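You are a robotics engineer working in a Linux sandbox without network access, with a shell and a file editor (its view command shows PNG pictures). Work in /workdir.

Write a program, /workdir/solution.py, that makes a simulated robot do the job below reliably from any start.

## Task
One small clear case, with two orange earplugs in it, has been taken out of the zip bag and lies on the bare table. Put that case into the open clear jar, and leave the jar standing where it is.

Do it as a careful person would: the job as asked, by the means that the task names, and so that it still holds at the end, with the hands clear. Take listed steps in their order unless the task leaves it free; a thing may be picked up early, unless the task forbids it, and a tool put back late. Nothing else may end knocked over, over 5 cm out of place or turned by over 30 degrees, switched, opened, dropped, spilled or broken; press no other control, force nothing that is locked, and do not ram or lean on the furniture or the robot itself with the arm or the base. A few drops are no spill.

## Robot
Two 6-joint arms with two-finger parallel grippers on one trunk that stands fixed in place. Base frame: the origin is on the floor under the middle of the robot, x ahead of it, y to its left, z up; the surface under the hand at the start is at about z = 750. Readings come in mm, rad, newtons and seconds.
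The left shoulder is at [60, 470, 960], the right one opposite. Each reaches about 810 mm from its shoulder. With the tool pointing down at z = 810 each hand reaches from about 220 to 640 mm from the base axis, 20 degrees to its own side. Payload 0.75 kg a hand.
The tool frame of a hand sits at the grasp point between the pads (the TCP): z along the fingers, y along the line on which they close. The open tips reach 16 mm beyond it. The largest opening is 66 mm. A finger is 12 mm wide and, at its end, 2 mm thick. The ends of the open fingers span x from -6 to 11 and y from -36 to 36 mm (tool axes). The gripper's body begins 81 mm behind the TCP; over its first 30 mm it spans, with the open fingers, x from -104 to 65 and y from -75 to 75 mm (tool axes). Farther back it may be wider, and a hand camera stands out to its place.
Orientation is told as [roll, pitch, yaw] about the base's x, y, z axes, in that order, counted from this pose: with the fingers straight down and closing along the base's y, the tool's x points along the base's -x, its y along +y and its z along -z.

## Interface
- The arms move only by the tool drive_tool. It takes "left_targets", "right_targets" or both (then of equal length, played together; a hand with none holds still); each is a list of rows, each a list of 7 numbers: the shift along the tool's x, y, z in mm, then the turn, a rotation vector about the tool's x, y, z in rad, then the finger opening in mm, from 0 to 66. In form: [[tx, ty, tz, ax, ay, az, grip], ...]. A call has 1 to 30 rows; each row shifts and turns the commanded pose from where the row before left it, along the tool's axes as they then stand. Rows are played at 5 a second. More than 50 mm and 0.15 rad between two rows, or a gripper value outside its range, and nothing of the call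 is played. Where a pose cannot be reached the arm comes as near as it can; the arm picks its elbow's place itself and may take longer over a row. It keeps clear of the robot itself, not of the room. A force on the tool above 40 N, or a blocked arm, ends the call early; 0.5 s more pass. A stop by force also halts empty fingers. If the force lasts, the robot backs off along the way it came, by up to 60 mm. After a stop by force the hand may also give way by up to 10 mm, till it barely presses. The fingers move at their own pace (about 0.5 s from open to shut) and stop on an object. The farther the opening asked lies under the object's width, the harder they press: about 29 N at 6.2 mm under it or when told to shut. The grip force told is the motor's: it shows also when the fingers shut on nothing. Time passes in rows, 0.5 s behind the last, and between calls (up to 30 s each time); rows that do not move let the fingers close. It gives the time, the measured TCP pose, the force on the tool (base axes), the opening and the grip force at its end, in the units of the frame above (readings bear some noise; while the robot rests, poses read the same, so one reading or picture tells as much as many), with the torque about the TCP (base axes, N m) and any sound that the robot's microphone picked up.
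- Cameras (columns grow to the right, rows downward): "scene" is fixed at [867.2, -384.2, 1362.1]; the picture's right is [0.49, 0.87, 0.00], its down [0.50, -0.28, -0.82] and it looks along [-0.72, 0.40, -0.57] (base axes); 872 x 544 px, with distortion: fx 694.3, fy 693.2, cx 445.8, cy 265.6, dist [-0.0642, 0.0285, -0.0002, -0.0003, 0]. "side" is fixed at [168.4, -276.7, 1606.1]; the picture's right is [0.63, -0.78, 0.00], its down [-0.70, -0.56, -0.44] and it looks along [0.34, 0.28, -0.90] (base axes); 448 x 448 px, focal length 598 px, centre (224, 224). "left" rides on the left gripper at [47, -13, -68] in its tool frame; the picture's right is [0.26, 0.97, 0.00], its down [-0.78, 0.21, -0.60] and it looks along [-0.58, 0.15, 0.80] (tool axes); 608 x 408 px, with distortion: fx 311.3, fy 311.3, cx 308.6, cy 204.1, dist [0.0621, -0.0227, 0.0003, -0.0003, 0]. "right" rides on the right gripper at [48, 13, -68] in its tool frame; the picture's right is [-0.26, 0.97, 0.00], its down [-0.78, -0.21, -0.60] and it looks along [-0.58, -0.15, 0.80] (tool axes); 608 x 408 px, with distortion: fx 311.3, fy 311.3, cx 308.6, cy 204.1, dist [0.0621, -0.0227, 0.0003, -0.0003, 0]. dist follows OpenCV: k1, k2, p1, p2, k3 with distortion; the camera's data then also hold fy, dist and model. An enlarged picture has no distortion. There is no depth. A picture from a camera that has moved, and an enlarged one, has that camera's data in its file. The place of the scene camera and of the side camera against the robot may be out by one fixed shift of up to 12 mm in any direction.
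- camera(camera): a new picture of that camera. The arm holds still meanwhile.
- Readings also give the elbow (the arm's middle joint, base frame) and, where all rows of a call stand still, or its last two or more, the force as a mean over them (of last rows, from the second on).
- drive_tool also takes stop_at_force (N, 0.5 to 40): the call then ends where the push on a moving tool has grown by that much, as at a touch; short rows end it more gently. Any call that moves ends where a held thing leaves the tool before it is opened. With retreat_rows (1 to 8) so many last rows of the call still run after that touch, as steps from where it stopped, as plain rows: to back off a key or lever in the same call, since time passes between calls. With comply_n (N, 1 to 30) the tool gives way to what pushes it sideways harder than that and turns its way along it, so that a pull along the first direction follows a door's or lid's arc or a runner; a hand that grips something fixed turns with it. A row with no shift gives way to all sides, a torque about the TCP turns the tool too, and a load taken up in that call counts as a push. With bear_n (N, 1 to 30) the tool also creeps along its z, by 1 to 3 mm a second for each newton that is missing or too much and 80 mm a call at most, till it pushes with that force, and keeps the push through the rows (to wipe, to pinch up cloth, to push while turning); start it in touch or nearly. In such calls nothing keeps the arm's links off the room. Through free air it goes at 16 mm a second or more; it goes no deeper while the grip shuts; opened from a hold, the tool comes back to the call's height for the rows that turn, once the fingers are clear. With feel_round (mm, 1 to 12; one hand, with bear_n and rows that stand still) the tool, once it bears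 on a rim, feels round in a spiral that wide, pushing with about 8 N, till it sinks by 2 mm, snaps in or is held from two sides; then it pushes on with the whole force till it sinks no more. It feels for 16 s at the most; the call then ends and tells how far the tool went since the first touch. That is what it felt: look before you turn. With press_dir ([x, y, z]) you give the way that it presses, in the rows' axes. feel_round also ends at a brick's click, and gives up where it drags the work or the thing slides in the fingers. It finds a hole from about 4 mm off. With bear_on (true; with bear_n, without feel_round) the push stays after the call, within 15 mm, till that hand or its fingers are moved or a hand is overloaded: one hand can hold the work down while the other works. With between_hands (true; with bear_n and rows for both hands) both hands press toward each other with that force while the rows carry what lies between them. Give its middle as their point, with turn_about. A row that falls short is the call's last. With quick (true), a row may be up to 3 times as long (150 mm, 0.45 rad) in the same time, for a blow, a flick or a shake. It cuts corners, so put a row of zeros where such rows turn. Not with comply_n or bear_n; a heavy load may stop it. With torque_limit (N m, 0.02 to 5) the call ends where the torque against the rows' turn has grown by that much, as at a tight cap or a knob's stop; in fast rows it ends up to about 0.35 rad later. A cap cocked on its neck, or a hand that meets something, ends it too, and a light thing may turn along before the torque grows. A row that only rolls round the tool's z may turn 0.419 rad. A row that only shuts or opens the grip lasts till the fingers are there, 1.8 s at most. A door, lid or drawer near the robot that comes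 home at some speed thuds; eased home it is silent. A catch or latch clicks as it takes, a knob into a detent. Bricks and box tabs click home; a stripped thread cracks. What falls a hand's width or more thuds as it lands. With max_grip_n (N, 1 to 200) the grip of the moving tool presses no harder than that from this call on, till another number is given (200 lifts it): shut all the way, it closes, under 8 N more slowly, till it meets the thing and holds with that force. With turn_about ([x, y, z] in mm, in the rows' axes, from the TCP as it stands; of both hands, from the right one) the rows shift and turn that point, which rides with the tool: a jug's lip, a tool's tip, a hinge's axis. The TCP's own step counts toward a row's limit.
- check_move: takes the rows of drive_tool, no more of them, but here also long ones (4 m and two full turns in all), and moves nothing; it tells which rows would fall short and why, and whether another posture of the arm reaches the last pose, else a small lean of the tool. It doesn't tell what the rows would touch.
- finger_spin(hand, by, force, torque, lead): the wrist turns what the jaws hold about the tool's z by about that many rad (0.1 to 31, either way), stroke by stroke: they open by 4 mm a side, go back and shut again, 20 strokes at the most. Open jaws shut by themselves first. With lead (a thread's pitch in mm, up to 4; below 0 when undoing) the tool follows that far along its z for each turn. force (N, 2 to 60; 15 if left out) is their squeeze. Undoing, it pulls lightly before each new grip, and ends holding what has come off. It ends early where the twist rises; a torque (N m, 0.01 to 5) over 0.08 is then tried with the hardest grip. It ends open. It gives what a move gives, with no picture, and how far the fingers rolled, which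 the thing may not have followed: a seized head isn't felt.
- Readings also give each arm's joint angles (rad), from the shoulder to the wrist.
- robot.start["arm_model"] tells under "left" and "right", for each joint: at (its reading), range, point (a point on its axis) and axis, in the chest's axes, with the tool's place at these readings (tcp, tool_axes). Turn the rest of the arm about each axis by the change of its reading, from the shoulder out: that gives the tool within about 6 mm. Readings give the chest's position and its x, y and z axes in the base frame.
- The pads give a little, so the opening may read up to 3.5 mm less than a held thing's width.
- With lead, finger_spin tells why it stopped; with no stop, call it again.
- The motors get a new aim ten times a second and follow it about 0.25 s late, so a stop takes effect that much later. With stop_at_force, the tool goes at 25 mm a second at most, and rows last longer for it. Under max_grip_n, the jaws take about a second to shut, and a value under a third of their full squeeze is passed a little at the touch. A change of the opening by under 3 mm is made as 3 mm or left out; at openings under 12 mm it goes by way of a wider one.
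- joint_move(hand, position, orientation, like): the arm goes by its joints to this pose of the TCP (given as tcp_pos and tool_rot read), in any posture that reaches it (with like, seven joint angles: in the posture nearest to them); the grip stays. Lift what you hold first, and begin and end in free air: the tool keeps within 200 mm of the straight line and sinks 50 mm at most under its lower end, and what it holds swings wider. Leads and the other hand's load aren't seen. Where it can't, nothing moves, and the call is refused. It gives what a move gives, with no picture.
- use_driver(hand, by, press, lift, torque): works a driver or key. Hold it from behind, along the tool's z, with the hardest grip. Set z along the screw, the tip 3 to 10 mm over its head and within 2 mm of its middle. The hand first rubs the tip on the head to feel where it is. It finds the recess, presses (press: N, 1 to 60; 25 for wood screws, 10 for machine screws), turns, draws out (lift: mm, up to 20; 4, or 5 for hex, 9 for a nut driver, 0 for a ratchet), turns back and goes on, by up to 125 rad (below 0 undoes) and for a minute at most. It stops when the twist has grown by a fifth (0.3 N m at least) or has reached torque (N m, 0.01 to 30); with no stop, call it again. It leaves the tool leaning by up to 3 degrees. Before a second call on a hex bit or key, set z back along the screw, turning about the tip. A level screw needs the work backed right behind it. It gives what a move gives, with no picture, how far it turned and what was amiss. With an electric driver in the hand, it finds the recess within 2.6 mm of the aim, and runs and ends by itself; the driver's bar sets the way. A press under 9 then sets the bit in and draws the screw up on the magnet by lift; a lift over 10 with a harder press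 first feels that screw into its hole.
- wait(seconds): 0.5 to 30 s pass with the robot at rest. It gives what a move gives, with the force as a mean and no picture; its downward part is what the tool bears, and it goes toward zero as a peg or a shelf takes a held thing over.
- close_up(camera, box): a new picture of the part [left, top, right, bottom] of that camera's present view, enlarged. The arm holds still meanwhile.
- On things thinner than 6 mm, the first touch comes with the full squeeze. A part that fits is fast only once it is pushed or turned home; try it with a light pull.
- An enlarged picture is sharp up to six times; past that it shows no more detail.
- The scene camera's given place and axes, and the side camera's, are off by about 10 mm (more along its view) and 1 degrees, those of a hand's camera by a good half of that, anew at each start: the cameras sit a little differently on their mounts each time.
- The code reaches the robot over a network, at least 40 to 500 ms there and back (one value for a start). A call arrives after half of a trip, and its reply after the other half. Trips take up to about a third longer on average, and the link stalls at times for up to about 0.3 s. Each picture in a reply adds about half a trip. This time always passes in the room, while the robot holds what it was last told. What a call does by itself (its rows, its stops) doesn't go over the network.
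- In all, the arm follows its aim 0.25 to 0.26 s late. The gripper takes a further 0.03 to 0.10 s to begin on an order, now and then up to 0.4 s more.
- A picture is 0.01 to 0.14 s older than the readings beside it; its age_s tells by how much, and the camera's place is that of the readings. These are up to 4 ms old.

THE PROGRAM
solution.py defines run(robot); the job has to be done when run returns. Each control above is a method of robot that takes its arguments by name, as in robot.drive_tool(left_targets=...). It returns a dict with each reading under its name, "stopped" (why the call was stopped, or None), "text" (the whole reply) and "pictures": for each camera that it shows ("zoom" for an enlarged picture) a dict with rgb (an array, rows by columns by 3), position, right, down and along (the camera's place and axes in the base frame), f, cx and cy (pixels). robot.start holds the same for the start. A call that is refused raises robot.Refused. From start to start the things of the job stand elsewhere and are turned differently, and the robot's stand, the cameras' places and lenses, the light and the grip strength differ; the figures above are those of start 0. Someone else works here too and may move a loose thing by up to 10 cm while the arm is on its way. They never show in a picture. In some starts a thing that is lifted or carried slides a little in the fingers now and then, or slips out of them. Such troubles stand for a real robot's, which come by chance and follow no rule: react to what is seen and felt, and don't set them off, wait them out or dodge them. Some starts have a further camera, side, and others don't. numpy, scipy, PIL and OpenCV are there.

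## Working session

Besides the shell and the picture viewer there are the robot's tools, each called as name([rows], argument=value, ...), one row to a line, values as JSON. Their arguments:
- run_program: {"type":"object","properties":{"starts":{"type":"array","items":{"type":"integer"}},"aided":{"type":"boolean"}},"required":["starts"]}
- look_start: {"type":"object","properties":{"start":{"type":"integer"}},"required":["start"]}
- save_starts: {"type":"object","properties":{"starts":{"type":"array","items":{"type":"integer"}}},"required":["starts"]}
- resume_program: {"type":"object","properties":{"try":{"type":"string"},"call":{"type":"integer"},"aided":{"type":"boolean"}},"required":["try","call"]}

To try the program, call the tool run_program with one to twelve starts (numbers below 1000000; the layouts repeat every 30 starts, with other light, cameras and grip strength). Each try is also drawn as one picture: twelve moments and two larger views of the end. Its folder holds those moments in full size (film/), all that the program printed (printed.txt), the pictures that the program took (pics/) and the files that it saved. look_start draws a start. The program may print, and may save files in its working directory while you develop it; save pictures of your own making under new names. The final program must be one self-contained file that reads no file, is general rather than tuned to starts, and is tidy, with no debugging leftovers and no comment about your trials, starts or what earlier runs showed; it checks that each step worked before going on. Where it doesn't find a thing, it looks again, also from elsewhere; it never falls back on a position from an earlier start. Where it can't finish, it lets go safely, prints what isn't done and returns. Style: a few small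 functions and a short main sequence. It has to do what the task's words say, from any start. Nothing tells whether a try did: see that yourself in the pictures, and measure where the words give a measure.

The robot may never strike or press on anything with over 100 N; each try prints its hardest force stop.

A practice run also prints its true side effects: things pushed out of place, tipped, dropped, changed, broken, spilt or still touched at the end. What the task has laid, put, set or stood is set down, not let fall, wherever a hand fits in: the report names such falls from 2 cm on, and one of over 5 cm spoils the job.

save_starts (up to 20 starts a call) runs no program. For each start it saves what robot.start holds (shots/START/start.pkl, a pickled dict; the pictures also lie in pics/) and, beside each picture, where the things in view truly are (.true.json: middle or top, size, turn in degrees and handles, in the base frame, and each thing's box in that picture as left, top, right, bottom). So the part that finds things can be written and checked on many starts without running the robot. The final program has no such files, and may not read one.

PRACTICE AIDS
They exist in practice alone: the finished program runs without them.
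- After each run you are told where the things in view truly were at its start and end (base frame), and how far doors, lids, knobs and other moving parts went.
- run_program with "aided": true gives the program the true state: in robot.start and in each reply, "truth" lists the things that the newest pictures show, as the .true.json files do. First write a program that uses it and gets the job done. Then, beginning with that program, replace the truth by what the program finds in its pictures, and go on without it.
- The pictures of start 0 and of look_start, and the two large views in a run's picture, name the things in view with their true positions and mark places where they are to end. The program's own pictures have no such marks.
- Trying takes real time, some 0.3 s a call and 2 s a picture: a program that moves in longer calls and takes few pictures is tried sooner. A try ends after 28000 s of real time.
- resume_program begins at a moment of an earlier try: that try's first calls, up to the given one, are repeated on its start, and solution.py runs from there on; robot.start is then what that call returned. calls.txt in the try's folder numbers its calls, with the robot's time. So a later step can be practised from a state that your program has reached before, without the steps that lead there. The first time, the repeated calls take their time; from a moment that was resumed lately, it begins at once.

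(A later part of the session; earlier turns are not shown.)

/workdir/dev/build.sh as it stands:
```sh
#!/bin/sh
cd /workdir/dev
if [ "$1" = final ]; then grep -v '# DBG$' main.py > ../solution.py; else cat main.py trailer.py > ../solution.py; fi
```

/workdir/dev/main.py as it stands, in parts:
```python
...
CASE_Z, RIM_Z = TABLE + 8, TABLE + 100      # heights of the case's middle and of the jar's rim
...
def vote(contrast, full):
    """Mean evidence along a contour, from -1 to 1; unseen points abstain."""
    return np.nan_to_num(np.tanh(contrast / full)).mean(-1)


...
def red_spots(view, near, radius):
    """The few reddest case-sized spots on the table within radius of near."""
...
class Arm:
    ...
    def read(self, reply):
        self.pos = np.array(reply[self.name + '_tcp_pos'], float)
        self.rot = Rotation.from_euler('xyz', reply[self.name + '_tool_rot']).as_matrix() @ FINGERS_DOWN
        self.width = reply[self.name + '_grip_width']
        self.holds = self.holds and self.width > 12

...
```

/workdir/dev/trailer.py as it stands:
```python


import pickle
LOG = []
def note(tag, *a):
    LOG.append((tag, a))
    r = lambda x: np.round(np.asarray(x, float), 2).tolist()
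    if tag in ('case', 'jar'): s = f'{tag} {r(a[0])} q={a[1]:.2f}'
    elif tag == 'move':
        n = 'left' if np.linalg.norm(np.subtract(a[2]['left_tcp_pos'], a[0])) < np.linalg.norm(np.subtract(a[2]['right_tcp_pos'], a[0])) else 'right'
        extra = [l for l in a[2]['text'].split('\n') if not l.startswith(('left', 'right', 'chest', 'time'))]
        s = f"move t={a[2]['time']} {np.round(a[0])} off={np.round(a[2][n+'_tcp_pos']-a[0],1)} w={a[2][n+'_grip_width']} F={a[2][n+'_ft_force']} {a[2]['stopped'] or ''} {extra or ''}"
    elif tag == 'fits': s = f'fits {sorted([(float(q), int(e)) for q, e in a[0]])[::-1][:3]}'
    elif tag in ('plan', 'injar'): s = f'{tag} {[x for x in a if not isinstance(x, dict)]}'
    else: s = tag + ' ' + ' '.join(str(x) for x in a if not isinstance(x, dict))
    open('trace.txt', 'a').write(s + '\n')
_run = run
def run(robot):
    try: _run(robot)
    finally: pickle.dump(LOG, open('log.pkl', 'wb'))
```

```bash
cd /workdir/dev && sed -n '268,700p' ../solution.py
```

```text
    quality, pose = best_fit(jar_scorer(view, 2.2 * scale), jar_scorer(view, scale),
                             tries, axes * np.c_[[2, 2, 5, .05, .05]], 5)
    least = .2 + radius / 2000 if scale > 1 else .42      # a wide search turns up better false fits
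    return pose[:3] if quality > least else None


# ---------------------------------------------------------------- the arm

def tool_rotation(yaw, lean=0.):
    """Fingers down, leaned about their closing line, then turned about the vertical."""
    return Rotation.from_euler('yz', [lean, yaw]).as_matrix() @ FINGERS_DOWN


def lean_of(rot):
    return np.arcsin(rot[2, 0])


def alike(rot, other):
    return Rotation.from_matrix(rot.T @ other).magnitude() < .5


def wrapped(angle, period=2 * np.pi):
    return (angle + period / 2) % period - period / 2


def apart(a, b):
    """The level distance of two places."""
    return np.hypot(a[0] - b[0], a[1] - b[1])


class Arm:
    """One arm, with where it is (pos, rot) and where it was told to be (aim_pos, aim_rot)."""

    def __init__(self, robot, name):
        self.robot, self.name, self.sign = robot, name, 1 if name == 'left' else -1
        self.shoulder = np.add(robot.start['arm_model'][name]['point'][1], robot.start['chest position'])
        self.mount = (-1, np.zeros(3))      # the best fit_mount so far
        self.holds = False
        self.load = None                    # corners of what it gripped last, in the tool's axes
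        self.taken_at = None                # the pose in which it gripped that
        self.read(robot.start)
        self.aim_pos, self.aim_rot, self.opening = self.pos, self.rot, OPEN

    def read(self, reply):
        self.pos = np.array(reply[self.name + '_tcp_pos'], float)
        self.rot = Rotation.from_euler('xyz', reply[self.name + '_tool_rot']).as_matrix() @ FINGERS_DOWN
        self.width = reply[self.name + '_grip_width']
        self.holds = self.holds and self.width > 12

    def bearing(self, pos):
        return np.arctan2(pos[1] - self.shoulder[1], pos[0] - self.shoulder[0])

    def stretch(self, pos, rot):
        return np.linalg.norm(pos - 200 * rot[:, 2] - self.shoulder)

    def split(self, pos, rot):
        """A pose as place, swing from the vertical and wrist twist, in which paths are straight."""
        axis = np.cross(-UP, rot[:, 2])
        swing = axis * np.arccos(np.clip(-rot[2, 2], -1, 1)) / max(np.linalg.norm(axis), 1e-9)
        flat = Rotation.from_rotvec(-swing).as_matrix() @ rot @ FINGERS_DOWN
        return np.r_[pos, swing, wrapped(np.arctan2(flat[1, 0], flat[0, 0]) - self.bearing(pos - 200 * rot[:, 2]))]

    def join(self, parts):
        pos, swing = parts[:3], Rotation.from_rotvec(parts[3:6]).as_matrix()
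        return pos, swing @ tool_rotation(parts[6] + self.bearing(pos + 200 * swing[:, 2]))

    def rows(self, pos, rot, count):
        """So many rows from the aim to this pose."""
        way = np.linspace(self.split(self.aim_pos, self.aim_rot), self.split(pos, rot), count + 1)
        poses = [self.join(parts) for parts in way]
        return np.array([np.r_[rot0.T @ (pos1 - pos0), Rotation.from_matrix(rot0.T @ rot1).as_rotvec(), self.opening]
                         for (pos0, rot0), (pos1, rot1) in zip(poses, poses[1:])])

    def move(self, pos=None, rot=None, opening=None, step=36., **options):
        """Go to a pose in rows of at most step mm. False if the arm was stopped or fell short."""
        pos, rot = self.aim_pos if pos is None else pos, self.aim_rot if rot is None else rot
        self.opening = self.opening if opening is None else opening
        turn = 20 * np.linalg.norm(self.rows(pos, rot, 20)[:, 3:6], axis=1).max()
        rows = self.rows(pos, rot, int(np.linalg.norm(pos - self.aim_pos) / step + turn / .14) + 1)
        self.aim_pos, self.aim_rot = pos, rot
        for k in range(0, len(rows), 30):
            reply = self.robot.drive_tool(**{self.name + '_targets': rows[k:k + 30].tolist()}, **options)
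            self.read(reply)
            if reply['stopped'] or 'out of reach' in reply['text']:
                self.aim_here(reply)
                return False
        return True

    def aim_here(self, reply):
        """Make the measured pose the aim. A stop does that itself, a row that falls short does not."""
        self.aim_pos, self.aim_rot = self.pos, self.rot
        if not reply['stopped']:
            pos, rot, joints = (reply[self.name + key] for key in ('_tcp_pos', '_tool_rot', '_joint angles'))
            with suppress(self.robot.Refused):
                self.read(self.robot.joint_move(hand=self.name, position=pos, orientation=rot, like=joints))

    def without_lag(self, pos):
        """The aim that makes up for how far the soft arm stands off its aim."""
        return pos - (self.pos - self.aim_pos).clip(-MAX_LAG, MAX_LAG)

    def settle(self, pos, rot):
        """Go to a pose by way of one a little back along the fingers, so as to arrive going down."""
        aim = self.without_lag(pos)
        return self.move(aim - SAG * rot[:, 2], rot, step=14) and self.move(aim, step=7)

    def sink(self, height):
        """Straight down to this height, in steps told short, as the arm may go nearly twice as far."""
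        while self.pos[2] > height + 3:
            step = max(.6 * (self.pos[2] - height), 5)
            if self.pos[2] - self.aim_pos[2] > MAX_LAG + 6 or not self.move(self.aim_pos - step * UP, step=5):
                return False
        return True

    def lower(self, pos, rot):
        """Creep down to a pose, and ease off where the tips bear on something. False if left too high."""
        for _ in range(3):
            if not self.move(self.without_lag(pos), rot, step=4) or np.linalg.norm(pos - self.pos) < 3.5:
                break
            if self.pos[2] - self.aim_pos[2] > MAX_LAG + 2:
                self.move(np.r_[self.aim_pos[:2], self.pos[2] - 4])
                break
        return self.pos[2] - pos[2] < 8

    def rise(self):
        """Straight up, till the whole hand is well above the jar."""
        missing = RIM_Z + 60 - self.pos[2]
        return missing < 5 or self.move(self.aim_pos + (missing + 15) * UP, step=15)

    def park(self):
        self.rise()
        self.move(np.array([300, 380 * self.sign, 1080.]), tool_rotation(0))

    def let_go(self, opening=OPEN):
        self.holds = False
        self.move(opening=opening)

    def held(self):
        """The load's corners from the TCP, in the base's axes."""
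        return self.load @ self.rot.T

    def look(self):
        """A hand camera picture, its place set right and the fingers and their load masked."""
        view = dict(self.robot.camera(camera=self.name)['pictures'][self.name])
        if self.width > OPEN - 3:
            self.mount = max(self.mount, fit_mount(view, self.pos, self.rot, self.width), key=lambda fit: fit[0])
        view['position'] = view['position'] + self.rot @ self.mount[1]
        solids = [finger_edges(self.width, side, np.array([0, 52.])).reshape(-1, 3) for side in (-1, 1)]
        solids += [self.load] if self.holds else []
        view['hidden'] = shadow_of(view, [solid @ self.rot.T + self.pos for solid in solids])
        return view


# ---------------------------------------------------------------- planning

def hand_points():
    """Points on the fingers, and on the rail and the housings, in the tool's axes."""
    fingers = [finger_edges(OPEN, side, np.arange(0, 80, 8.)).reshape(-1, 3) for side in (-1, 1)]
    plates = [grid(np.linspace(*xs, 4), np.linspace(-y, y, 7), [z])
              for xs, y, z in (((-26, 26), 75, -81), ((35, 65), 25, -62), ((-118, -30), 25, -81))]
    return np.vstack(fingers), np.vstack(plates)


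def jar_gap(points, jar):
    """The least distance of these points from the jar, below 0 inside it."""
    radii, heights = np.transpose(JAR_WALL)
    above = points[:, 2] - RIM_Z
    beside = apart(points.T, jar) - np.interp(above, heights, radii)
    return np.where(above > 0, np.hypot(beside.clip(0), above), beside).min()


def grasp_point(case, rot):
    """The TCP's place with the tips just above the table, either side of the case."""
    return case[:3] + (TABLE + 4 + 5 * abs(rot[2, 0]) - CASE_Z) * UP - rot @ TIPS


def plan_view(arm, point, aside=85, ahead=100):
    """A pose with the point ahead of the fingers and aside of them, and which reaches over it too.

    The camera is on the far side, where it looks down. The hand leans no more than it must,
    or as far as keeps a held case level.
    """
    twist = np.copysign(MAX_TWIST, arm.split(arm.aim_pos, arm.aim_rot)[6])
    least = max(lean_of(arm.taken_at[1]), 0) if arm.holds else 0
    for lean in np.arange(least, .89, .02):
        rot = tool_rotation(arm.bearing(point) + twist, lean)
        pos = point - rot @ [8, aside * arm.sign, ahead]
        if arm.stretch(point + 70 * UP, rot) < MAX_STRETCH and arm.stretch(pos, rot) < MAX_STRETCH + 10:
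            break
    return pos, rot


def plan_grasp(arm, case, jar, tried=None):
    """The tool rotation that takes the case by two sides, within reach and clear of the jar.

    It prefers the sides without hinge or latch, and keeps the camera from facing the light ahead.
    It leans much as the hand will over the jar, since a case that goes in tilted can tumble and open.
    """
    fingers, body = hand_points()
    lean_at_jar = lean_of(plan_view(arm, jar)[1])

    def rotation(quarter, skew, lean):
        return tool_rotation(case[3] + quarter * np.pi / 2 + skew, lean)

    def cost(choice):
        (quarter, skew, lean), rot = choice, rotation(*choice)
        pos = grasp_point(np.r_[case[:2], CASE_Z], rot)
        twist, stretch = abs(arm.split(pos, rot)[6]), arm.stretch(pos + 30 * UP, rot)
        hand, bulk = np.vstack([fingers, body]) @ rot.T + pos, body @ rot.T + pos
        gap = jar_gap(np.vstack([hand - back * rot[:, 2] for back in (0, 25, 50, 75)]), jar)
        headroom = (bulk[:, 2] - np.where(bulk[:, 0] < 220, TABLE + 70, TABLE)).min()
        limits = 1000 * (twist > MAX_TWIST or stretch > MAX_STRETCH + 25 or headroom < 22) + 15 * max(0, 15 - gap)
        margins = 2 * max(0, 40 - gap) + max(0, 55 - headroom) + 2 * max(0, stretch - MAX_STRETCH + 10)
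        glare = 100 * max(0, rot[0] @ [-.58, .15 * arm.sign, .8] - .3)
        tilt = 200 * max(0, lean_at_jar - lean - .07) + 20 * abs(lean)
        sides = 300 * skew ** 2 + 15 * (quarter % 2)
        change = 8 * (tried is not None and not alike(rot, tried))
        return limits + margins + glare + tilt + sides + change - 2 * twist

    choice = min(grid(range(4), np.linspace(-.4, .4, 5), np.radians(np.arange(-40, 41, 5))), key=cost)
    return rotation(*choice)


# ---------------------------------------------------------------- the job

def fixed_views(robot):
    """A new picture from each fixed camera in turn."""
    for name in ('side', 'scene'):
        if name in robot.start['pictures']:
            yield robot.camera(camera=name)['pictures'][name]


def spot(view, find, height):
    """Where a fixed camera shows a thing that is at this height, or None."""
    found = find(view, np.array([500, 0, height]), 400)
    if found is not None:
        found[:3] += (found[2] - height) * sight_line(view, found[:3])
    return found


def sightings(arm, find, height):
    """Places where a thing shows: in the fixed cameras, then in the hand camera over the table."""
    def sweep():
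        for x, y in ((520, 100), (400, 100), (400, 280), (520, 280), (600, 100), (480, -60)):
            middle = np.array([x, arm.sign * y, height])
            arm.move(*plan_view(arm, middle, 40, RIM_Z + 160 - height))
            yield find(arm.look(), middle, 160)

    finds = chain((spot(view, find, height) for view in fixed_views(arm.robot)), sweep())
    return (found for found in finds if found is not None)


def jar_beside(robot, case, jar):
    """The jar's present place, from its offset to the case in one picture, where the camera's error cancels."""
    for view in fixed_views(robot):
        seen_jar = spot(view, find_jar, RIM_Z)
        seen_case = None if seen_jar is None else spot(view, find_case, CASE_Z)
        if seen_case is not None:
            return seen_jar + np.r_[(case - seen_case)[:2], 0]
    return jar


def hover(arm, case, jar):
    """Go well above the case and measure it. Gives it and the grasp's rotation, or None."""
    rot = plan_grasp(arm, case, jar)
    for _ in range(4):
        arm.move(grasp_point(case, rot) - rot @ [-15, 0, 160], rot, OPEN)
        told, case = case, find_case(arm.look(), case, 140)
        if case is None:
            return None
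        jar = jar_beside(arm.robot, case, jar)
        rot = plan_grasp(arm, case, jar, arm.rot)
        if apart(case, told) < 45 and alike(rot, arm.rot):
            break
    return case, rot


def pick(arm, case, rot):
    """Close in on the case with a look at each step, grip it and lift it."""
    for back in (70, 28, 28, 28, 28):
        if not arm.settle(grasp_point(case, rot) - back * rot[:, 2], rot):
            return False
        told, case = case, find_case(arm.look(), case, 40)
        if case is None or apart(case, told) > 20:
            return False
        rot = Rotation.from_rotvec(wrapped(case[3] - told[3], np.pi / 2) * UP).as_matrix() @ rot
        if back < 30 and np.hypot(*((grasp_point(case, rot) - arm.pos) @ rot)[:2]) < 7:
            break
    if not arm.lower(grasp_point(case, rot), rot):
        return False
    on_edge = case[4]
    if not (arm.move(opening=0, max_grip_n=GRIP_N) and (14 if on_edge else 30) < arm.width < 44):
        return False
    corners = placed(np.vstack(case_shape(on_edge)[0])[::3] * [1.1, 1.1, 1], case[None])[0]
    arm.load = (corners - arm.pos) @ arm.rot - (case[:3] - arm.pos) @ arm.rot * [0, 1, 0]
    arm.holds, arm.taken_at = True, (arm.pos, rot)
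    arm.move(arm.aim_pos - 50 * rot[:, 2], step=8)
    arm.rise()
    return arm.holds


def sight_jar(arm, jar):
    """From beside it, where the hand camera sees all of it, measure where the jar is."""
    for _ in range(4):
        arm.move(*plan_view(arm, jar))
        told, jar = jar, find_jar(arm.look(), jar, 120) if arm.holds else None
        if jar is None or apart(jar, told) < 25:
            break
        jar[2] = RIM_Z
    return jar


def centre(arm, jar):
    """Bring the case over the jar's mouth, clear of the rim, with a look at each step. Gives the jar, or None."""
    for aside in [(20, 45 * arm.sign, 25)] + 5 * [(0, 0, 0)]:
        height = max(jar[2], RIM_Z) + 12 - arm.held()[:, 2].min()
        goal = np.r_[(jar - arm.held().mean(0))[:2], height] - arm.rot @ aside
        above = np.r_[arm.without_lag(goal)[:2], goal[2] + SAG]
        if not (arm.move(above, step=12) and arm.sink(goal[2]) and arm.holds):
            break
        jar = find_jar(arm.look(), jar, 24)
        if jar is None or apart(jar, arm.pos + arm.held().mean(0)) < 5:
            return jar
    return None


def put(arm, jar):
    """Lower the case straight into the mouth, as deep as the fingers fit, and let go if the jar is still there."""
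    if not (arm.sink(max(jar[2], RIM_Z) + 14) and arm.holds):
        return False
    jar = find_jar(arm.look(), jar, 24)
    if jar is None or apart(jar, arm.pos + arm.held().mean(0)) > 10:
        return False
    arm.let_go(arm.width + 7)
    arm.move(opening=25)
    return arm.move(arm.aim_pos + 60 * UP - 20 * arm.rot[:, 2], step=10)


def lies_in_jar(arm, jar):
    """Whether, from above the jar, orange shows on its floor."""
    arm.let_go()
    view = arm.look()
    jar = find_jar(view, jar, 24)
    if jar is None:
        return False
    floor = np.r_[jar[:2], CASE_Z] + grid(*[np.arange(-32, 33, 4.)] * 2, [0])
    red = tint(view, RED, 2 * pixels_per_mm(view, floor[0]))
    inside = sample(red, project(view, floor[apart(floor.T, jar) <= 32])) - np.nanmedian(red)
    return (inside > .08).sum() >= 4


def fetch(arm, jar):
    """Get the case into the hand. True also where it turns out to lie in the jar."""
    for case in sightings(arm, find_case, CASE_Z):
        if apart(case, jar) < 40:
            return True
        grasp = hover(arm, case, jar)
        if grasp is not None and pick(arm, *grasp):
            return True
        arm.let_go()
        arm.park()
    return False


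def deliver(arm, known):
    """Put the held case into the jar, looking for the jar anew where it is not found."""
    for jar in chain([known], sightings(arm, find_jar, RIM_Z)):
        jar = sight_jar(arm, jar)
        jar = None if jar is None else centre(arm, jar)
        if jar is not None and put(arm, jar):
            return lies_in_jar(arm, jar)
        arm.rise()
        if not arm.holds:
            break
    return False


def set_back(arm):
    """Lay a case that is still held where it was taken."""
    pos, rot = arm.taken_at
    arm.move(pos - 160 * rot[:, 2], rot)
    arm.move(pos - 20 * rot[:, 2], step=12)
    arm.lower(pos, rot)
    arm.let_go()


def run(robot):
    Arm(robot, 'left').park()
    arm, done = Arm(robot, 'right'), False
    for _ in range(4):
        arm.park()
        jar = next(sightings(arm, find_jar, RIM_Z), None)
        if jar is not None and (arm.holds or fetch(arm, jar)):
            done = not arm.holds or deliver(arm, jar)
        if done:
            break
    if arm.holds:
        set_back(arm)
    arm.park()
    print('The case is in the jar.' if done else 'Not done: the case is not in the jar.')
```

```bash
cd /workdir; wc -l solution.py; cat solution.py
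```

```text
666 solution.py
"""Put the loose earplug case into the open jar.

The fixed cameras give rough places. The hand camera, set against the fingers that it sees,
guides the last of each approach. Lengths are in mm, angles in rad.
"""
from contextlib import suppress
from itertools import chain, product

import cv2
import numpy as np
from scipy.ndimage import map_coordinates, maximum_filter
from scipy.spatial.transform import Rotation

TABLE = 750.
CASE_Z, RIM_Z = TABLE + 8, TABLE + 100      # heights of the case's middle and of the jar's rim
UP = np.array([0., 0., 1.])
FINGERS_DOWN = np.diag([-1., 1., -1.])
TIPS = np.array([0., 0., 16.])              # middle of the fingertips in the tool's axes
MAX_TWIST = 2.75                            # of the wrist, either way
MAX_STRETCH = 575.                          # shoulder to wrist; a straighter arm moves jerkily
MAX_LAG = 10.                               # the arm stays farther above its aim only when it bears
SAG = 36.                                   # it ends up to this far too low unless it arrives going down
OPEN, GRIP_N = 58., 20.

# The jar's shape as rings of (radius, height from its rim).
JAR_WALL = ((40, -98), (44, -87), (48, -70), (49.8, -50), (49.5, -37), (45, -24), (36, 0))
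JAR_MOUTH, JAR_NECK, JAR_FOOT = ((34.7, -6), (34.7, -15)), (36.8, -14.5), (36.5, -99)
CIRCLE = np.exp(2j * np.pi * np.arange(48) / 48)
SQUARE = np.c_[CIRCLE.real, CIRCLE.imag] / np.c_[abs(CIRCLE.real) ** 5 + abs(CIRCLE.imag) ** 5] ** .2

# Weights on log(R, G, B): clear plastic is greyer than the wood, the plugs are redder.
GREY, RED, NOT_FINGER = (-.5, -.5, 1), (1, -1, 0), (1, 0, -.6)


# ---------------------------------------------------------------- pictures

def grid(*axes):
    return np.stack(np.meshgrid(*axes, indexing='ij'), -1).reshape(-1, len(axes))


def project(view, points):
    d = points - view['position']
    depth = np.maximum(d @ view['along'], 1.)
    x, y = d @ view['right'] / depth, d @ view['down'] / depth
    k1, k2 = view.get('dist', (0, 0))[:2]
    r2 = np.minimum(x * x + y * y, 2.)
    k = 1 + k1 * r2 + k2 * r2 * r2
    return np.stack([view['cx'] + view['f'] * x * k, view['cy'] + view.get('fy', view['f']) * y * k], -1)


def pixels_per_mm(view, point):
    return view['f'] / max((point - view['position']) @ view['along'], 50.)


def sight_line(view, point):
    """The step along the line of sight that goes 1 mm down."""
    ray = point - view['position']
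    return ray / -ray[2]


def tint(view, weights, blur):
    """One colour feature of the picture; NaN where the hand or its load is in the way."""
    image = np.log(view['rgb'].astype(np.float32) + 12) @ np.float32(weights)
    return np.where(view.get('hidden', False), np.nan, cv2.GaussianBlur(image, (0, 0), max(blur, .7)))


def sample(image, uv):
    return map_coordinates(image, [uv[..., 1], uv[..., 0]], order=1, cval=np.nan)


def seen_mean(values):
    return np.nansum(values, -1, keepdims=True) / np.isfinite(values).sum(-1, keepdims=True).clip(1)


def vote(contrast, full):
    """Mean evidence along a contour, from -1 to 1; unseen points abstain."""
    return np.nan_to_num(np.tanh(contrast / full)).mean(-1)


def normals(uv):
    along = np.gradient(uv, axis=-2)
    return along[..., ::-1] * [-1, 1] / (np.linalg.norm(along, axis=-1, keepdims=True) + 1e-9)


def outline(rings, side=1):
    """The outer (side 1) or inner (side -1) outline of a stack of projected rings, and its normals."""
    rings = np.stack(rings)
    out = side * normals(rings[len(rings) // 2])
    return np.take_along_axis(rings, (rings * out).sum(-1).argmax(0)[None, ..., None], 0)[0], out


def drop(image, uv, out, gap):
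    """How far the image falls across a contour, along its normals."""
    return sample(image, uv - gap * out) - sample(image, uv + gap * out)


def ridge(image, uv, gap):
    """How far the image stands higher on a contour than on both sides of it."""
    out = gap * normals(uv)
    outer, inner = sample(image, uv + out), sample(image, uv - out)
    return sample(image, uv) - (outer + inner) / 2 - .15 * abs(outer - inner)


def climb(score, best, spans):
    """Raise the score by drawing ever closer about the best poses so far."""
    random, spread = np.random.default_rng(0), spans.T @ spans
    for _ in range(12):
        tries = random.multivariate_normal(best, spread, 200)
        top = tries[np.argsort(-score(tries))[:20]]
        best, spread = top.mean(0), .8 * (top - best).T @ (top - best) / len(top) + .2 * spread
    return score(best[None])[0], best


def best_fit(rough, fine, tries, spans, count):
    """Rank the tries by the rough score, refine a few unlike ones, and give (score, pose) of the best."""
    scores = np.concatenate([rough(part) for part in np.array_split(tries, len(tries) // 2000 + 1)])
    fits = []
    for _ in range(count):
        pose = tries[scores.argmax()]
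        scores[np.linalg.norm((tries - pose) @ np.linalg.inv(spans), axis=1) < 3.5] = -np.inf
        fits.append(climb(fine, pose, spans))
    return max(fits, key=lambda fit: fit[0])


# ---------------------------------------------------------------- the hand in its own camera

def finger_edges(width, side, back):
    """A finger's four long edges in the tool's axes, at these distances back from its tip."""
    near, far = 4.9 + .2 * back, -4.9 - .356 * back
    inner, outer = width / 2 + .094 * back, width / 2 + 2 + np.minimum(.445 * back, 23)
    return np.array([np.c_[x, side * y, TIPS[2] - back]
                     for x, y in ((near, outer), (near, inner), (far, inner), (far, outer))])


def fit_mount(view, pos, rot, width):
    """(Score, how far the hand camera sits from its given place in the tool's axes), from the fingers."""
    lines = []
    for side in (-1, 1):
        edges = finger_edges(width, side, np.linspace(0, 30, 8))
        end = np.linspace(edges[1, 0], edges[2, 0], 10)[1:-1]
        lines += [line[::side] for line in (edges[0, ::-1], end, edges[2])]

    def scorer(blur):
        image = tint(view, NOT_FINGER, blur)

        def score(shifts):
            uv = project(view, (np.array(lines) - shifts[:, None, None]) @ rot.T + pos)
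            return vote(-drop(image, uv, normals(uv), 1.5 * blur), .3).mean(-1)
        return score

    axes = np.array([view['right'], view['down'], 2 * view['along']]) @ rot
    return best_fit(scorer(4), scorer(1.5), grid(*[np.linspace(-15, 15, 21)] * 3) @ axes, axes, 1)


def shadow_of(view, solids):
    """The pixels that these convex solids cover."""
    mask = np.zeros(view['rgb'].shape[:2], np.uint8)
    for corners in solids:
        uv = project(view, np.linspace(corners[None], corners[:, None], 6).reshape(-1, 3))
        cv2.fillConvexPoly(mask, cv2.convexHull(np.clip(uv, -3000, 3000).astype(np.int32)), 1)
    return cv2.dilate(mask, np.ones((7, 7))) > 0


# ---------------------------------------------------------------- finding the case and the jar

def case_ring(half_x, half_y, z):
    return np.insert(SQUARE * [half_x, half_y], 2, z, axis=1)


def case_shape(on_edge):
    """The wall's rings, the seams and the plugs' places, from CASE_Z under the middle of the case."""
    if on_edge:
        return ([case_ring(14, 8, -8), case_ring(17.5, 9, -3), case_ring(17.5, 9, 22), case_ring(14, 8, 27)],
                [case_ring(17, 17, 0)[:, [0, 2, 1]] + 9.5 * UP], grid([-9, -4.5, 0, 4.5, 9], [-3, 3], [0, 6, 12]))
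    return ([case_ring(16, 16, -8), case_ring(17.8, 17.8, 2), case_ring(15.8, 15.8, 10)],
            [case_ring(17, 17, 3), case_ring(15.2, 15.2, 9.2)], grid(np.linspace(-7, 7, 5), [-5.6, 5.6], [0]))


def placed(points, poses):
    """The case's own points at each of these poses of x, y, z and yaw."""
    return points @ Rotation.from_rotvec(-poses[:, 3:4] * UP).as_matrix() + poses[:, None, :3]


def case_scorer(view, scale, on_edge):
    """Scores how much it looks like a clear box on the table with two orange plugs in it."""
    grey, red = tint(view, GREY, .3 * scale), tint(view, RED, .7 * scale)
    (wall, seams, inside), gap = case_shape(on_edge), max(1.2, .7 * scale)

    def score(poses):
        def pixels(points):
            return project(view, placed(points, poses))

        uv, out = outline([pixels(ring) for ring in wall])
        edge = drop(grey, uv, out, gap)
        seam = np.mean([vote(ridge(grey, pixels(ring), 2 * gap), .15) for ring in seams], 0)
        shape = .3 * vote(edge, .08) + .3 * vote(edge, .4) + .4 * seam
        plugs, between = pixels(inside), pixels(inside * [1, 0, 1])
        redder = sample(red, plugs) - seen_mean(sample(red, uv + 4 * gap * out))
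        less_grey = seen_mean(sample(grey, uv - gap * out)) - sample(grey, plugs)
        orange = vote(-np.sort(-np.minimum(redder, less_grey))[:, :10], .2)
        pair = vote(sample(red, plugs) - sample(red, between), .2)
        return shape.clip(0) ** .75 * orange.clip(0) ** .25 + .1 * pair - ((poses[:, 2] - CASE_Z - 3) / 50) ** 2
    return score


def red_spots(view, near, radius):
    """The few reddest case-sized spots on the table within radius of near."""
    steps = np.arange(-radius, radius + 1, 4.)
    spots = near + grid(steps, steps, [0])
    red = tint(view, RED, 2 * pixels_per_mm(view, near))
    top = np.nan_to_num(sample(red, project(view, spots)), nan=np.nanmedian(red)).reshape(len(steps), -1)
    blob = cv2.GaussianBlur(top, (0, 0), 2) - cv2.GaussianBlur(top, (0, 0), 6)
    peaks = np.flatnonzero((blob == maximum_filter(blob, 7)) & (blob > .02))
    return spots[peaks[np.argsort(-blob.flat[peaks])][:6]]


def find_case(view, near, radius):
    """The case's x, y, z, yaw and whether it stands on its edge, within radius of near, or None.

    Only the hand camera is near enough to tell a case on its edge from other things.
    """
    fits, shifts = [], np.arange(-8, 9, 2.)
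    for spot, on_edge in product([near[:3], *red_spots(view, near[:3], radius)], {False, 'hidden' in view}):
        scale, axes = pixels_per_mm(view, spot), np.eye(4)
        axes[2, :3] = sight_line(view, spot)
        tries = np.r_[spot, 0] + grid(shifts, shifts, [-8, 0, 8], np.arange(18) * np.pi / 18) @ axes
        quality, pose = best_fit(case_scorer(view, 1.8 * scale, on_edge), case_scorer(view, scale, on_edge),
                                 tries, axes * np.c_[[1.5, 1.5, 4, .12]], 3)
        fits.append((quality, np.r_[pose, on_edge]))
    quality, pose = max(fits, key=lambda fit: fit[0])
    return pose if quality > .33 else None


def jar_ring(view, poses, radius, height):
    """Pixels of a ring of the jar for poses of its rim's x, y, z and its axis's two slopes."""
    flat, slope = radius * CIRCLE, poses[:, 3:4] + 1j * poses[:, 4:5]
    xy = poses[:, :1] + 1j * poses[:, 1:2] + flat + slope * height
    return project(view, np.stack([xy.real, xy.imag, poses[:, 2:3] + height - (flat * slope.conj()).real], -1))


def jar_scorer(view, scale):
    """Scores how much the jar's mouth, wall, neck and foot show."""
    grey, gap = tint(view, GREY, .55 * scale), max(1.2, 1.2 * scale)
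    weights = np.array([.35, .25, .15, .25])

    def score(poses):
        contrasts = np.array([
            drop(grey, *outline([jar_ring(view, poses, *ring) for ring in JAR_MOUTH], -1), gap) / .3,
            drop(grey, *outline([jar_ring(view, poses, *ring) for ring in JAR_WALL]), gap) / .1,
            ridge(grey, jar_ring(view, poses, *JAR_NECK), 2.5 * gap) / .25,
            ridge(grey, jar_ring(view, poses, *JAR_FOOT), 1.7 * gap) / .12])
        seen = weights @ np.isfinite(contrasts).mean(-1)
        unlikely = 2 * (poses[:, 3:] ** 2).sum(1) + ((poses[:, 2] - RIM_Z) / 80) ** 2
        return weights @ vote(contrasts, 1) / (.6 * seen + .4) - unlikely
    return score


def find_jar(view, near, radius):
    """The middle of the jar's rim within radius of near, or None."""
    scale, axes = pixels_per_mm(view, near), np.eye(5)
    axes[2, :3] = sight_line(view, near)
    steps = np.arange(-radius, radius + 1, 3. if scale > 1 else 4.)
    tries = np.r_[near, 0, 0] + grid(steps, steps, np.arange(-14, 15, 7.) if scale > 1 else [0]) @ axes[:3]
    size = np.array(view['rgb'].shape[1::-1])
    tries = tries[(abs(project(view, tries[:, :3]) - size / 2) < size / 2).all(1)]
    if not len(tries):
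        return None
    quality, pose = best_fit(jar_scorer(view, 2.2 * scale), jar_scorer(view, scale),
                             tries, axes * np.c_[[2, 2, 5, .05, .05]], 5)
    least = .2 + radius / 2000 if scale > 1 else .42      # a wide search turns up better false fits
    return pose[:3] if quality > least else None


# ---------------------------------------------------------------- the arm

def tool_rotation(yaw, lean=0.):
    """Fingers down, leaned about their closing line, then turned about the vertical."""
    return Rotation.from_euler('yz', [lean, yaw]).as_matrix() @ FINGERS_DOWN


def lean_of(rot):
    return np.arcsin(rot[2, 0])


def alike(rot, other):
    return Rotation.from_matrix(rot.T @ other).magnitude() < .5


def wrapped(angle, period=2 * np.pi):
    return (angle + period / 2) % period - period / 2


def apart(a, b):
    """The level distance of two places."""
    return np.hypot(a[0] - b[0], a[1] - b[1])


class Arm:
    """One arm, with where it is (pos, rot) and where it was told to be (aim_pos, aim_rot)."""

    def __init__(self, robot, name):
        self.robot, self.name, self.sign = robot, name, 1 if name == 'left' else -1
        self.shoulder = np.add(robot.start['arm_model'][name]['point'][1], robot.start['chest position'])
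        self.mount = (-1, np.zeros(3))      # the best fit_mount so far
        self.holds = False
        self.load = None                    # corners of what it gripped last, in the tool's axes
        self.taken_at = None                # the pose in which it gripped that
        self.read(robot.start)
        self.aim_pos, self.aim_rot, self.opening = self.pos, self.rot, OPEN

    def read(self, reply):
        self.pos = np.array(reply[self.name + '_tcp_pos'], float)
        self.rot = Rotation.from_euler('xyz', reply[self.name + '_tool_rot']).as_matrix() @ FINGERS_DOWN
        self.width = reply[self.name + '_grip_width']
        self.holds = self.holds and self.width > 12

    def bearing(self, pos):
        return np.arctan2(pos[1] - self.shoulder[1], pos[0] - self.shoulder[0])

    def stretch(self, pos, rot):
        return np.linalg.norm(pos - 200 * rot[:, 2] - self.shoulder)

    def split(self, pos, rot):
        """A pose as place, swing from the vertical and wrist twist, in which paths are straight."""
        axis = np.cross(-UP, rot[:, 2])
        swing = axis * np.arccos(np.clip(-rot[2, 2], -1, 1)) / max(np.linalg.norm(axis), 1e-9)
        flat = Rotation.from_rotvec(-swing).as_matrix() @ rot @ FINGERS_DOWN
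        return np.r_[pos, swing, wrapped(np.arctan2(flat[1, 0], flat[0, 0]) - self.bearing(pos - 200 * rot[:, 2]))]

    def join(self, parts):
        pos, swing = parts[:3], Rotation.from_rotvec(parts[3:6]).as_matrix()
        return pos, swing @ tool_rotation(parts[6] + self.bearing(pos + 200 * swing[:, 2]))

    def rows(self, pos, rot, count):
        """So many rows from the aim to this pose."""
        way = np.linspace(self.split(self.aim_pos, self.aim_rot), self.split(pos, rot), count + 1)
        poses = [self.join(parts) for parts in way]
        return np.array([np.r_[rot0.T @ (pos1 - pos0), Rotation.from_matrix(rot0.T @ rot1).as_rotvec(), self.opening]
                         for (pos0, rot0), (pos1, rot1) in zip(poses, poses[1:])])

    def move(self, pos=None, rot=None, opening=None, step=36., **options):
        """Go to a pose in rows of at most step mm. False if the arm was stopped or fell short."""
        pos, rot = self.aim_pos if pos is None else pos, self.aim_rot if rot is None else rot
        self.opening = self.opening if opening is None else opening
        turn = 20 * np.linalg.norm(self.rows(pos, rot, 20)[:, 3:6], axis=1).max()
        rows = self.rows(pos, rot, int(np.linalg.norm(pos - self.aim_pos) / step + turn / .14) + 1)
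        self.aim_pos, self.aim_rot = pos, rot
        for k in range(0, len(rows), 30):
            reply = self.robot.drive_tool(**{self.name + '_targets': rows[k:k + 30].tolist()}, **options)
            self.read(reply)
            if reply['stopped'] or 'out of reach' in reply['text']:
                self.aim_here(reply)
                return False
        return True

    def aim_here(self, reply):
        """Make the measured pose the aim. A stop does that itself, a row that falls short does not."""
        self.aim_pos, self.aim_rot = self.pos, self.rot
        if not reply['stopped']:
            pos, rot, joints = (reply[self.name + key] for key in ('_tcp_pos', '_tool_rot', '_joint angles'))
            with suppress(self.robot.Refused):
                self.read(self.robot.joint_move(hand=self.name, position=pos, orientation=rot, like=joints))

    def without_lag(self, pos):
        """The aim that makes up for how far the soft arm stands off its aim."""
        return pos - (self.pos - self.aim_pos).clip(-MAX_LAG, MAX_LAG)

    def settle(self, pos, rot):
        """Go to a pose by way of one a little back along the fingers, so as to arrive going down."""
        aim = self.without_lag(pos)
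        return self.move(aim - SAG * rot[:, 2], rot, step=14) and self.move(aim, step=7)

    def sink(self, height):
        """Straight down to this height, in steps told short, as the arm may go nearly twice as far."""
        while self.pos[2] > height + 3:
            step = max(.6 * (self.pos[2] - height), 5)
            if self.pos[2] - self.aim_pos[2] > MAX_LAG + 6 or not self.move(self.aim_pos - step * UP, step=5):
                return False
        return True

    def lower(self, pos, rot):
        """Creep down to a pose, and ease off where the tips bear on something. False if left too high."""
        for _ in range(3):
            if not self.move(self.without_lag(pos), rot, step=4) or np.linalg.norm(pos - self.pos) < 3.5:
                break
            if self.pos[2] - self.aim_pos[2] > MAX_LAG + 2:
                self.move(np.r_[self.aim_pos[:2], self.pos[2] - 4])
                break
        return self.pos[2] - pos[2] < 8

    def rise(self):
        """Straight up, till the whole hand is well above the jar."""
        missing = RIM_Z + 60 - self.pos[2]
        return missing < 5 or self.move(self.aim_pos + (missing + 15) * UP, step=15)

    def park(self):
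        self.rise()
        self.move(np.array([300, 380 * self.sign, 1080.]), tool_rotation(0))

    def let_go(self, opening=OPEN):
        self.holds = False
        self.move(opening=opening)

    def held(self):
        """The load's corners from the TCP, in the base's axes."""
        return self.load @ self.rot.T

    def look(self):
        """A hand camera picture, its place set right and the fingers and their load masked."""
        view = dict(self.robot.camera(camera=self.name)['pictures'][self.name])
        if self.width > OPEN - 3:
            self.mount = max(self.mount, fit_mount(view, self.pos, self.rot, self.width), key=lambda fit: fit[0])
        view['position'] = view['position'] + self.rot @ self.mount[1]
        solids = [finger_edges(self.width, side, np.array([0, 52.])).reshape(-1, 3) for side in (-1, 1)]
        solids += [self.load] if self.holds else []
        view['hidden'] = shadow_of(view, [solid @ self.rot.T + self.pos for solid in solids])
        return view


# ---------------------------------------------------------------- planning

def hand_points():
    """Points on the fingers, and on the rail and the housings, in the tool's axes."""
    fingers = [finger_edges(OPEN, side, np.arange(0, 80, 8.)).reshape(-1, 3) for side in (-1, 1)]
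    plates = [grid(np.linspace(*xs, 4), np.linspace(-y, y, 7), [z])
              for xs, y, z in (((-26, 26), 75, -81), ((35, 65), 25, -62), ((-118, -30), 25, -81))]
    return np.vstack(fingers), np.vstack(plates)


def jar_gap(points, jar):
    """The least distance of these points from the jar, below 0 inside it."""
    radii, heights = np.transpose(JAR_WALL)
    above = points[:, 2] - RIM_Z
    beside = apart(points.T, jar) - np.interp(above, heights, radii)
    return np.where(above > 0, np.hypot(beside.clip(0), above), beside).min()


def grasp_point(case, rot):
    """The TCP's place with the tips just above the table, either side of the case."""
    return case[:3] + (TABLE + 4 + 5 * abs(rot[2, 0]) - CASE_Z) * UP - rot @ TIPS


def plan_view(arm, point, aside=85, ahead=100):
    """A pose with the point ahead of the fingers and aside of them, and which reaches over it too.

    The camera is on the far side, where it looks down. The hand leans no more than it must,
    or as far as keeps a held case level.
    """
    twist = np.copysign(MAX_TWIST, arm.split(arm.aim_pos, arm.aim_rot)[6])
    least = max(lean_of(arm.taken_at[1]), 0) if arm.holds else 0
    for lean in np.arange(least, .89, .02):
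        rot = tool_rotation(arm.bearing(point) + twist, lean)
        pos = point - rot @ [8, aside * arm.sign, ahead]
        if arm.stretch(point + 70 * UP, rot) < MAX_STRETCH and arm.stretch(pos, rot) < MAX_STRETCH + 10:
            break
    return pos, rot


def plan_grasp(arm, case, jar, tried=None):
    """The tool rotation that takes the case by two sides, within reach and clear of the jar.

    It prefers the sides without hinge or latch, and keeps the camera from facing the light ahead.
    It leans much as the hand will over the jar, since a case that goes in tilted can tumble and open.
    """
    fingers, body = hand_points()
    lean_at_jar = lean_of(plan_view(arm, jar)[1])

    def rotation(quarter, skew, lean):
        return tool_rotation(case[3] + quarter * np.pi / 2 + skew, lean)

    def cost(choice):
        (quarter, skew, lean), rot = choice, rotation(*choice)
        pos = grasp_point(np.r_[case[:2], CASE_Z], rot)
        twist, stretch = abs(arm.split(pos, rot)[6]), arm.stretch(pos + 30 * UP, rot)
        hand, bulk = np.vstack([fingers, body]) @ rot.T + pos, body @ rot.T + pos
        gap = jar_gap(np.vstack([hand - back * rot[:, 2] for back in (0, 25, 50, 75)]), jar)
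        headroom = (bulk[:, 2] - np.where(bulk[:, 0] < 220, TABLE + 70, TABLE)).min()
        limits = 1000 * (twist > MAX_TWIST or stretch > MAX_STRETCH + 25 or headroom < 22) + 15 * max(0, 15 - gap)
        margins = 2 * max(0, 40 - gap) + max(0, 55 - headroom) + 2 * max(0, stretch - MAX_STRETCH + 10)
        glare = 100 * max(0, rot[0] @ [-.58, .15 * arm.sign, .8] - .3)
        tilt = 200 * max(0, lean_at_jar - lean - .07) + 20 * abs(lean)
        sides = 300 * skew ** 2 + 15 * (quarter % 2)
        change = 8 * (tried is not None and not alike(rot, tried))
        return limits + margins + glare + tilt + sides + change - 2 * twist

    choice = min(grid(range(4), np.linspace(-.4, .4, 5), np.radians(np.arange(-40, 41, 5))), key=cost)
    return rotation(*choice)


# ---------------------------------------------------------------- the job

def fixed_views(robot):
    """A new picture from each fixed camera in turn."""
    for name in ('side', 'scene'):
        if name in robot.start['pictures']:
            yield robot.camera(camera=name)['pictures'][name]


def spot(view, find, height):
    """Where a fixed camera shows a thing that is at this height, or None."""
    found = find(view, np.array([500, 0, height]), 400)
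    if found is not None:
        found[:3] += (found[2] - height) * sight_line(view, found[:3])
    return found


def sightings(arm, find, height):
    """Places where a thing shows: in the fixed cameras, then in the hand camera over the table."""
    def sweep():
        for x, y in ((520, 100), (400, 100), (400, 280), (520, 280), (600, 100), (480, -60)):
            middle = np.array([x, arm.sign * y, height])
            arm.move(*plan_view(arm, middle, 40, RIM_Z + 160 - height))
            yield find(arm.look(), middle, 160)

    finds = chain((spot(view, find, height) for view in fixed_views(arm.robot)), sweep())
    return (found for found in finds if found is not None)


def jar_beside(robot, case, jar):
    """The jar's present place, from its offset to the case in one picture, where the camera's error cancels."""
    for view in fixed_views(robot):
        seen_jar = spot(view, find_jar, RIM_Z)
        seen_case = None if seen_jar is None else spot(view, find_case, CASE_Z)
        if seen_case is not None:
            return seen_jar + np.r_[(case - seen_case)[:2], 0]
    return jar


def hover(arm, case, jar):
    """Go well above the case and measure it. Gives it and the grasp's rotation, or None."""
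    rot = plan_grasp(arm, case, jar)
    for _ in range(4):
        arm.move(grasp_point(case, rot) - rot @ [-15, 0, 160], rot, OPEN)
        told, case = case, find_case(arm.look(), case, 140)
        if case is None:
            return None
        jar = jar_beside(arm.robot, case, jar)
        rot = plan_grasp(arm, case, jar, arm.rot)
        if apart(case, told) < 45 and alike(rot, arm.rot):
            break
    return case, rot


def pick(arm, case, rot):
    """Close in on the case with a look at each step, grip it and lift it."""
    for back in (70, 28, 28, 28, 28):
        if not arm.settle(grasp_point(case, rot) - back * rot[:, 2], rot):
            return False
        told, case = case, find_case(arm.look(), case, 40)
        if case is None or apart(case, told) > 20:
            return False
        rot = Rotation.from_rotvec(wrapped(case[3] - told[3], np.pi / 2) * UP).as_matrix() @ rot
        if back < 30 and np.hypot(*((grasp_point(case, rot) - arm.pos) @ rot)[:2]) < 7:
            break
    if not arm.lower(grasp_point(case, rot), rot):
        return False
    on_edge = case[4]
    if not (arm.move(opening=0, max_grip_n=GRIP_N) and (14 if on_edge else 30) < arm.width < 44):
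        return False
    corners = placed(np.vstack(case_shape(on_edge)[0])[::3] * [1.1, 1.1, 1], case[None])[0]
    arm.load = (corners - arm.pos) @ arm.rot - (case[:3] - arm.pos) @ arm.rot * [0, 1, 0]
    arm.holds, arm.taken_at = True, (arm.pos, rot)
    arm.move(arm.aim_pos - 50 * rot[:, 2], step=8)
    arm.rise()
    return arm.holds


def sight_jar(arm, jar):
    """From beside it, where the hand camera sees all of it, measure where the jar is."""
    for _ in range(4):
        arm.move(*plan_view(arm, jar))
        told, jar = jar, find_jar(arm.look(), jar, 120) if arm.holds else None
        if jar is None or apart(jar, told) < 25:
            break
        jar[2] = RIM_Z
    return jar


def centre(arm, jar):
    """Bring the case over the jar's mouth, clear of the rim, with a look at each step. Gives the jar, or None."""
    for aside in [(20, 45 * arm.sign, 25)] + 5 * [(0, 0, 0)]:
        height = max(jar[2], RIM_Z) + 12 - arm.held()[:, 2].min()
        goal = np.r_[(jar - arm.held().mean(0))[:2], height] - arm.rot @ aside
        above = np.r_[arm.without_lag(goal)[:2], goal[2] + SAG]
        if not (arm.move(above, step=12) and arm.sink(goal[2]) and arm.holds):
            break
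        jar = find_jar(arm.look(), jar, 24)
        if jar is None or apart(jar, arm.pos + arm.held().mean(0)) < 5:
            return jar
    return None


def put(arm, jar):
    """Lower the case straight into the mouth, as deep as the fingers fit, and let go if the jar is still there."""
    if not (arm.sink(max(jar[2], RIM_Z) + 14) and arm.holds):
        return False
    jar = find_jar(arm.look(), jar, 24)
    if jar is None or apart(jar, arm.pos + arm.held().mean(0)) > 10:
        return False
    arm.let_go(arm.width + 7)
    arm.move(opening=25)
    return arm.move(arm.aim_pos + 60 * UP - 20 * arm.rot[:, 2], step=10)


def lies_in_jar(arm, jar):
    """Whether, from above the jar, orange shows on its floor."""
    arm.let_go()
    view = arm.look()
    jar = find_jar(view, jar, 24)
    if jar is None:
        return False
    floor = np.r_[jar[:2], CASE_Z] + grid(*[np.arange(-32, 33, 4.)] * 2, [0])
    red = tint(view, RED, 2 * pixels_per_mm(view, floor[0]))
    inside = sample(red, project(view, floor[apart(floor.T, jar) <= 32])) - np.nanmedian(red)
    return (inside > .08).sum() >= 4


def fetch(arm, jar):
    """Get the case into the hand. True also where it turns out to lie in the jar."""
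    for case in sightings(arm, find_case, CASE_Z):
        if apart(case, jar) < 40:
            return True
        grasp = hover(arm, case, jar)
        if grasp is not None and pick(arm, *grasp):
            return True
        arm.let_go()
        arm.park()
    return False


def deliver(arm, known):
    """Put the held case into the jar, looking for the jar anew where it is not found."""
    for jar in chain([known], sightings(arm, find_jar, RIM_Z)):
        jar = sight_jar(arm, jar)
        jar = None if jar is None else centre(arm, jar)
        if jar is not None and put(arm, jar):
            return lies_in_jar(arm, jar)
        arm.rise()
        if not arm.holds:
            break
    return False


def set_back(arm):
    """Lay a case that is still held where it was taken."""
    pos, rot = arm.taken_at
    arm.move(pos - 160 * rot[:, 2], rot)
    arm.move(pos - 20 * rot[:, 2], step=12)
    arm.lower(pos, rot)
    arm.let_go()


def run(robot):
    Arm(robot, 'left').park()
    arm, done = Arm(robot, 'right'), False
    for _ in range(4):
        arm.park()
        jar = next(sightings(arm, find_jar, RIM_Z), None)
        if jar is not None and (arm.holds or fetch(arm, jar)):
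            done = not arm.holds or deliver(arm, jar)
        if done:
            break
    if arm.holds:
        set_back(arm)
    arm.park()
    print('The case is in the jar.' if done else 'Not done: the case is not in the jar.')
```

```bash
cd /workdir/dev && cp main.py main_v5.py && cp ../solution.py solution_v5.py && python - <<'EOF'
s = open('main.py').read()
a = """        orange = vote(-np.sort(-np.minimum(redder, less_grey))[:, :10], .2)
"""
b = """        most_orange = -np.sort(-np.minimum(redder, less_grey))[:, :10]
"""
assert a in s
s = s.replace(a, b)
a = "shape.clip(0) ** .75 * orange.clip(0) ** .25 + .1 * pair - ((poses[:, 2] - CASE_Z - 3) / 50) ** 2"
assert a in s
s = s.replace("        return " + a, "        unlikely = ((poses[:, 2] - CASE_Z - 3) / 50) ** 2\n        return shape.clip(0) ** .75 * vote(most_orange, .2).clip(0) ** .25 + .1 * pair - unlikely")
a = """    fits, shifts = [], np.arange(-8, 9, 2.)
    for spot, on_edge in product([near[:3], *red_spots(view, near[:3], radius)], {False, 'hidden' in view}):
"""
b = """    fits, shifts = [], np.arange(-8, 9, 2.)
    stances = (False, True) if view.get('on_hand') else (False,)
    for spot, on_edge in product([near[:3], *red_spots(view, near[:3], radius)], stances):
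"""
assert a in s
s = s.replace(a, b)
a = "view = dict(self.robot.camera(camera=self.name)['pictures'][self.name])"
assert a in s
s = s.replace(a, "view = dict(self.robot.camera(camera=self.name)['pictures'][self.name], on_hand=True)")
open('main.py', 'w').write(s)
EOF
./build.sh final; diff solution_v5.py ../solution.py; awk 'length>120' ../solution.py; python -c "import sys; sys.path.insert(0,'/workdir'); import solution"; md5sum ../solution.py; ls /workdir /workdir/runs | tail -40
```

```text
200c200
<         orange = vote(-np.sort(-np.minimum(redder, less_grey))[:, :10], .2)
---
>         most_orange = -np.sort(-np.minimum(redder, less_grey))[:, :10]
202c202,203
<         return shape.clip(0) ** .75 * orange.clip(0) ** .25 + .1 * pair - ((poses[:, 2] - CASE_Z - 3) / 50) ** 2
---
>         unlikely = ((poses[:, 2] - CASE_Z - 3) / 50) ** 2
>         return shape.clip(0) ** .75 * vote(most_orange, .2).clip(0) ** .25 + .1 * pair - unlikely
223c224,225
<     for spot, on_edge in product([near[:3], *red_spots(view, near[:3], radius)], {False, 'hidden' in view}):
---
>     stances = (False, True) if view.get('on_hand') else (False,)
>     for spot, on_edge in product([near[:3], *red_spots(view, near[:3], radius)], stances):
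410c412
<         view = dict(self.robot.camera(camera=self.name)['pictures'][self.name])
---
>         view = dict(self.robot.camera(camera=self.name)['pictures'][self.name], on_hand=True)
13839b9df487f52164f3092597839e6b  ../solution.py
015_start6076
015_start6114
015_start6125
015_start6176
015_start6209
015_start6220
016_start1
016_start19
016_start2
016_start29
016_start3
016_start34
016_start6
016_start7
017_start1
017_start19
017_start2
017_start29
017_start3
017_start34
017_start6
017_start7
018_start19
019_start1
019_start2
019_start29
019_start3
019_start34
019_start6
019_start7
020_start3
021_start3
022_start7009
022_start7019
022_start7024
022_start7035
022_start7044
022_start7049
022_start7069
022_start7086
```

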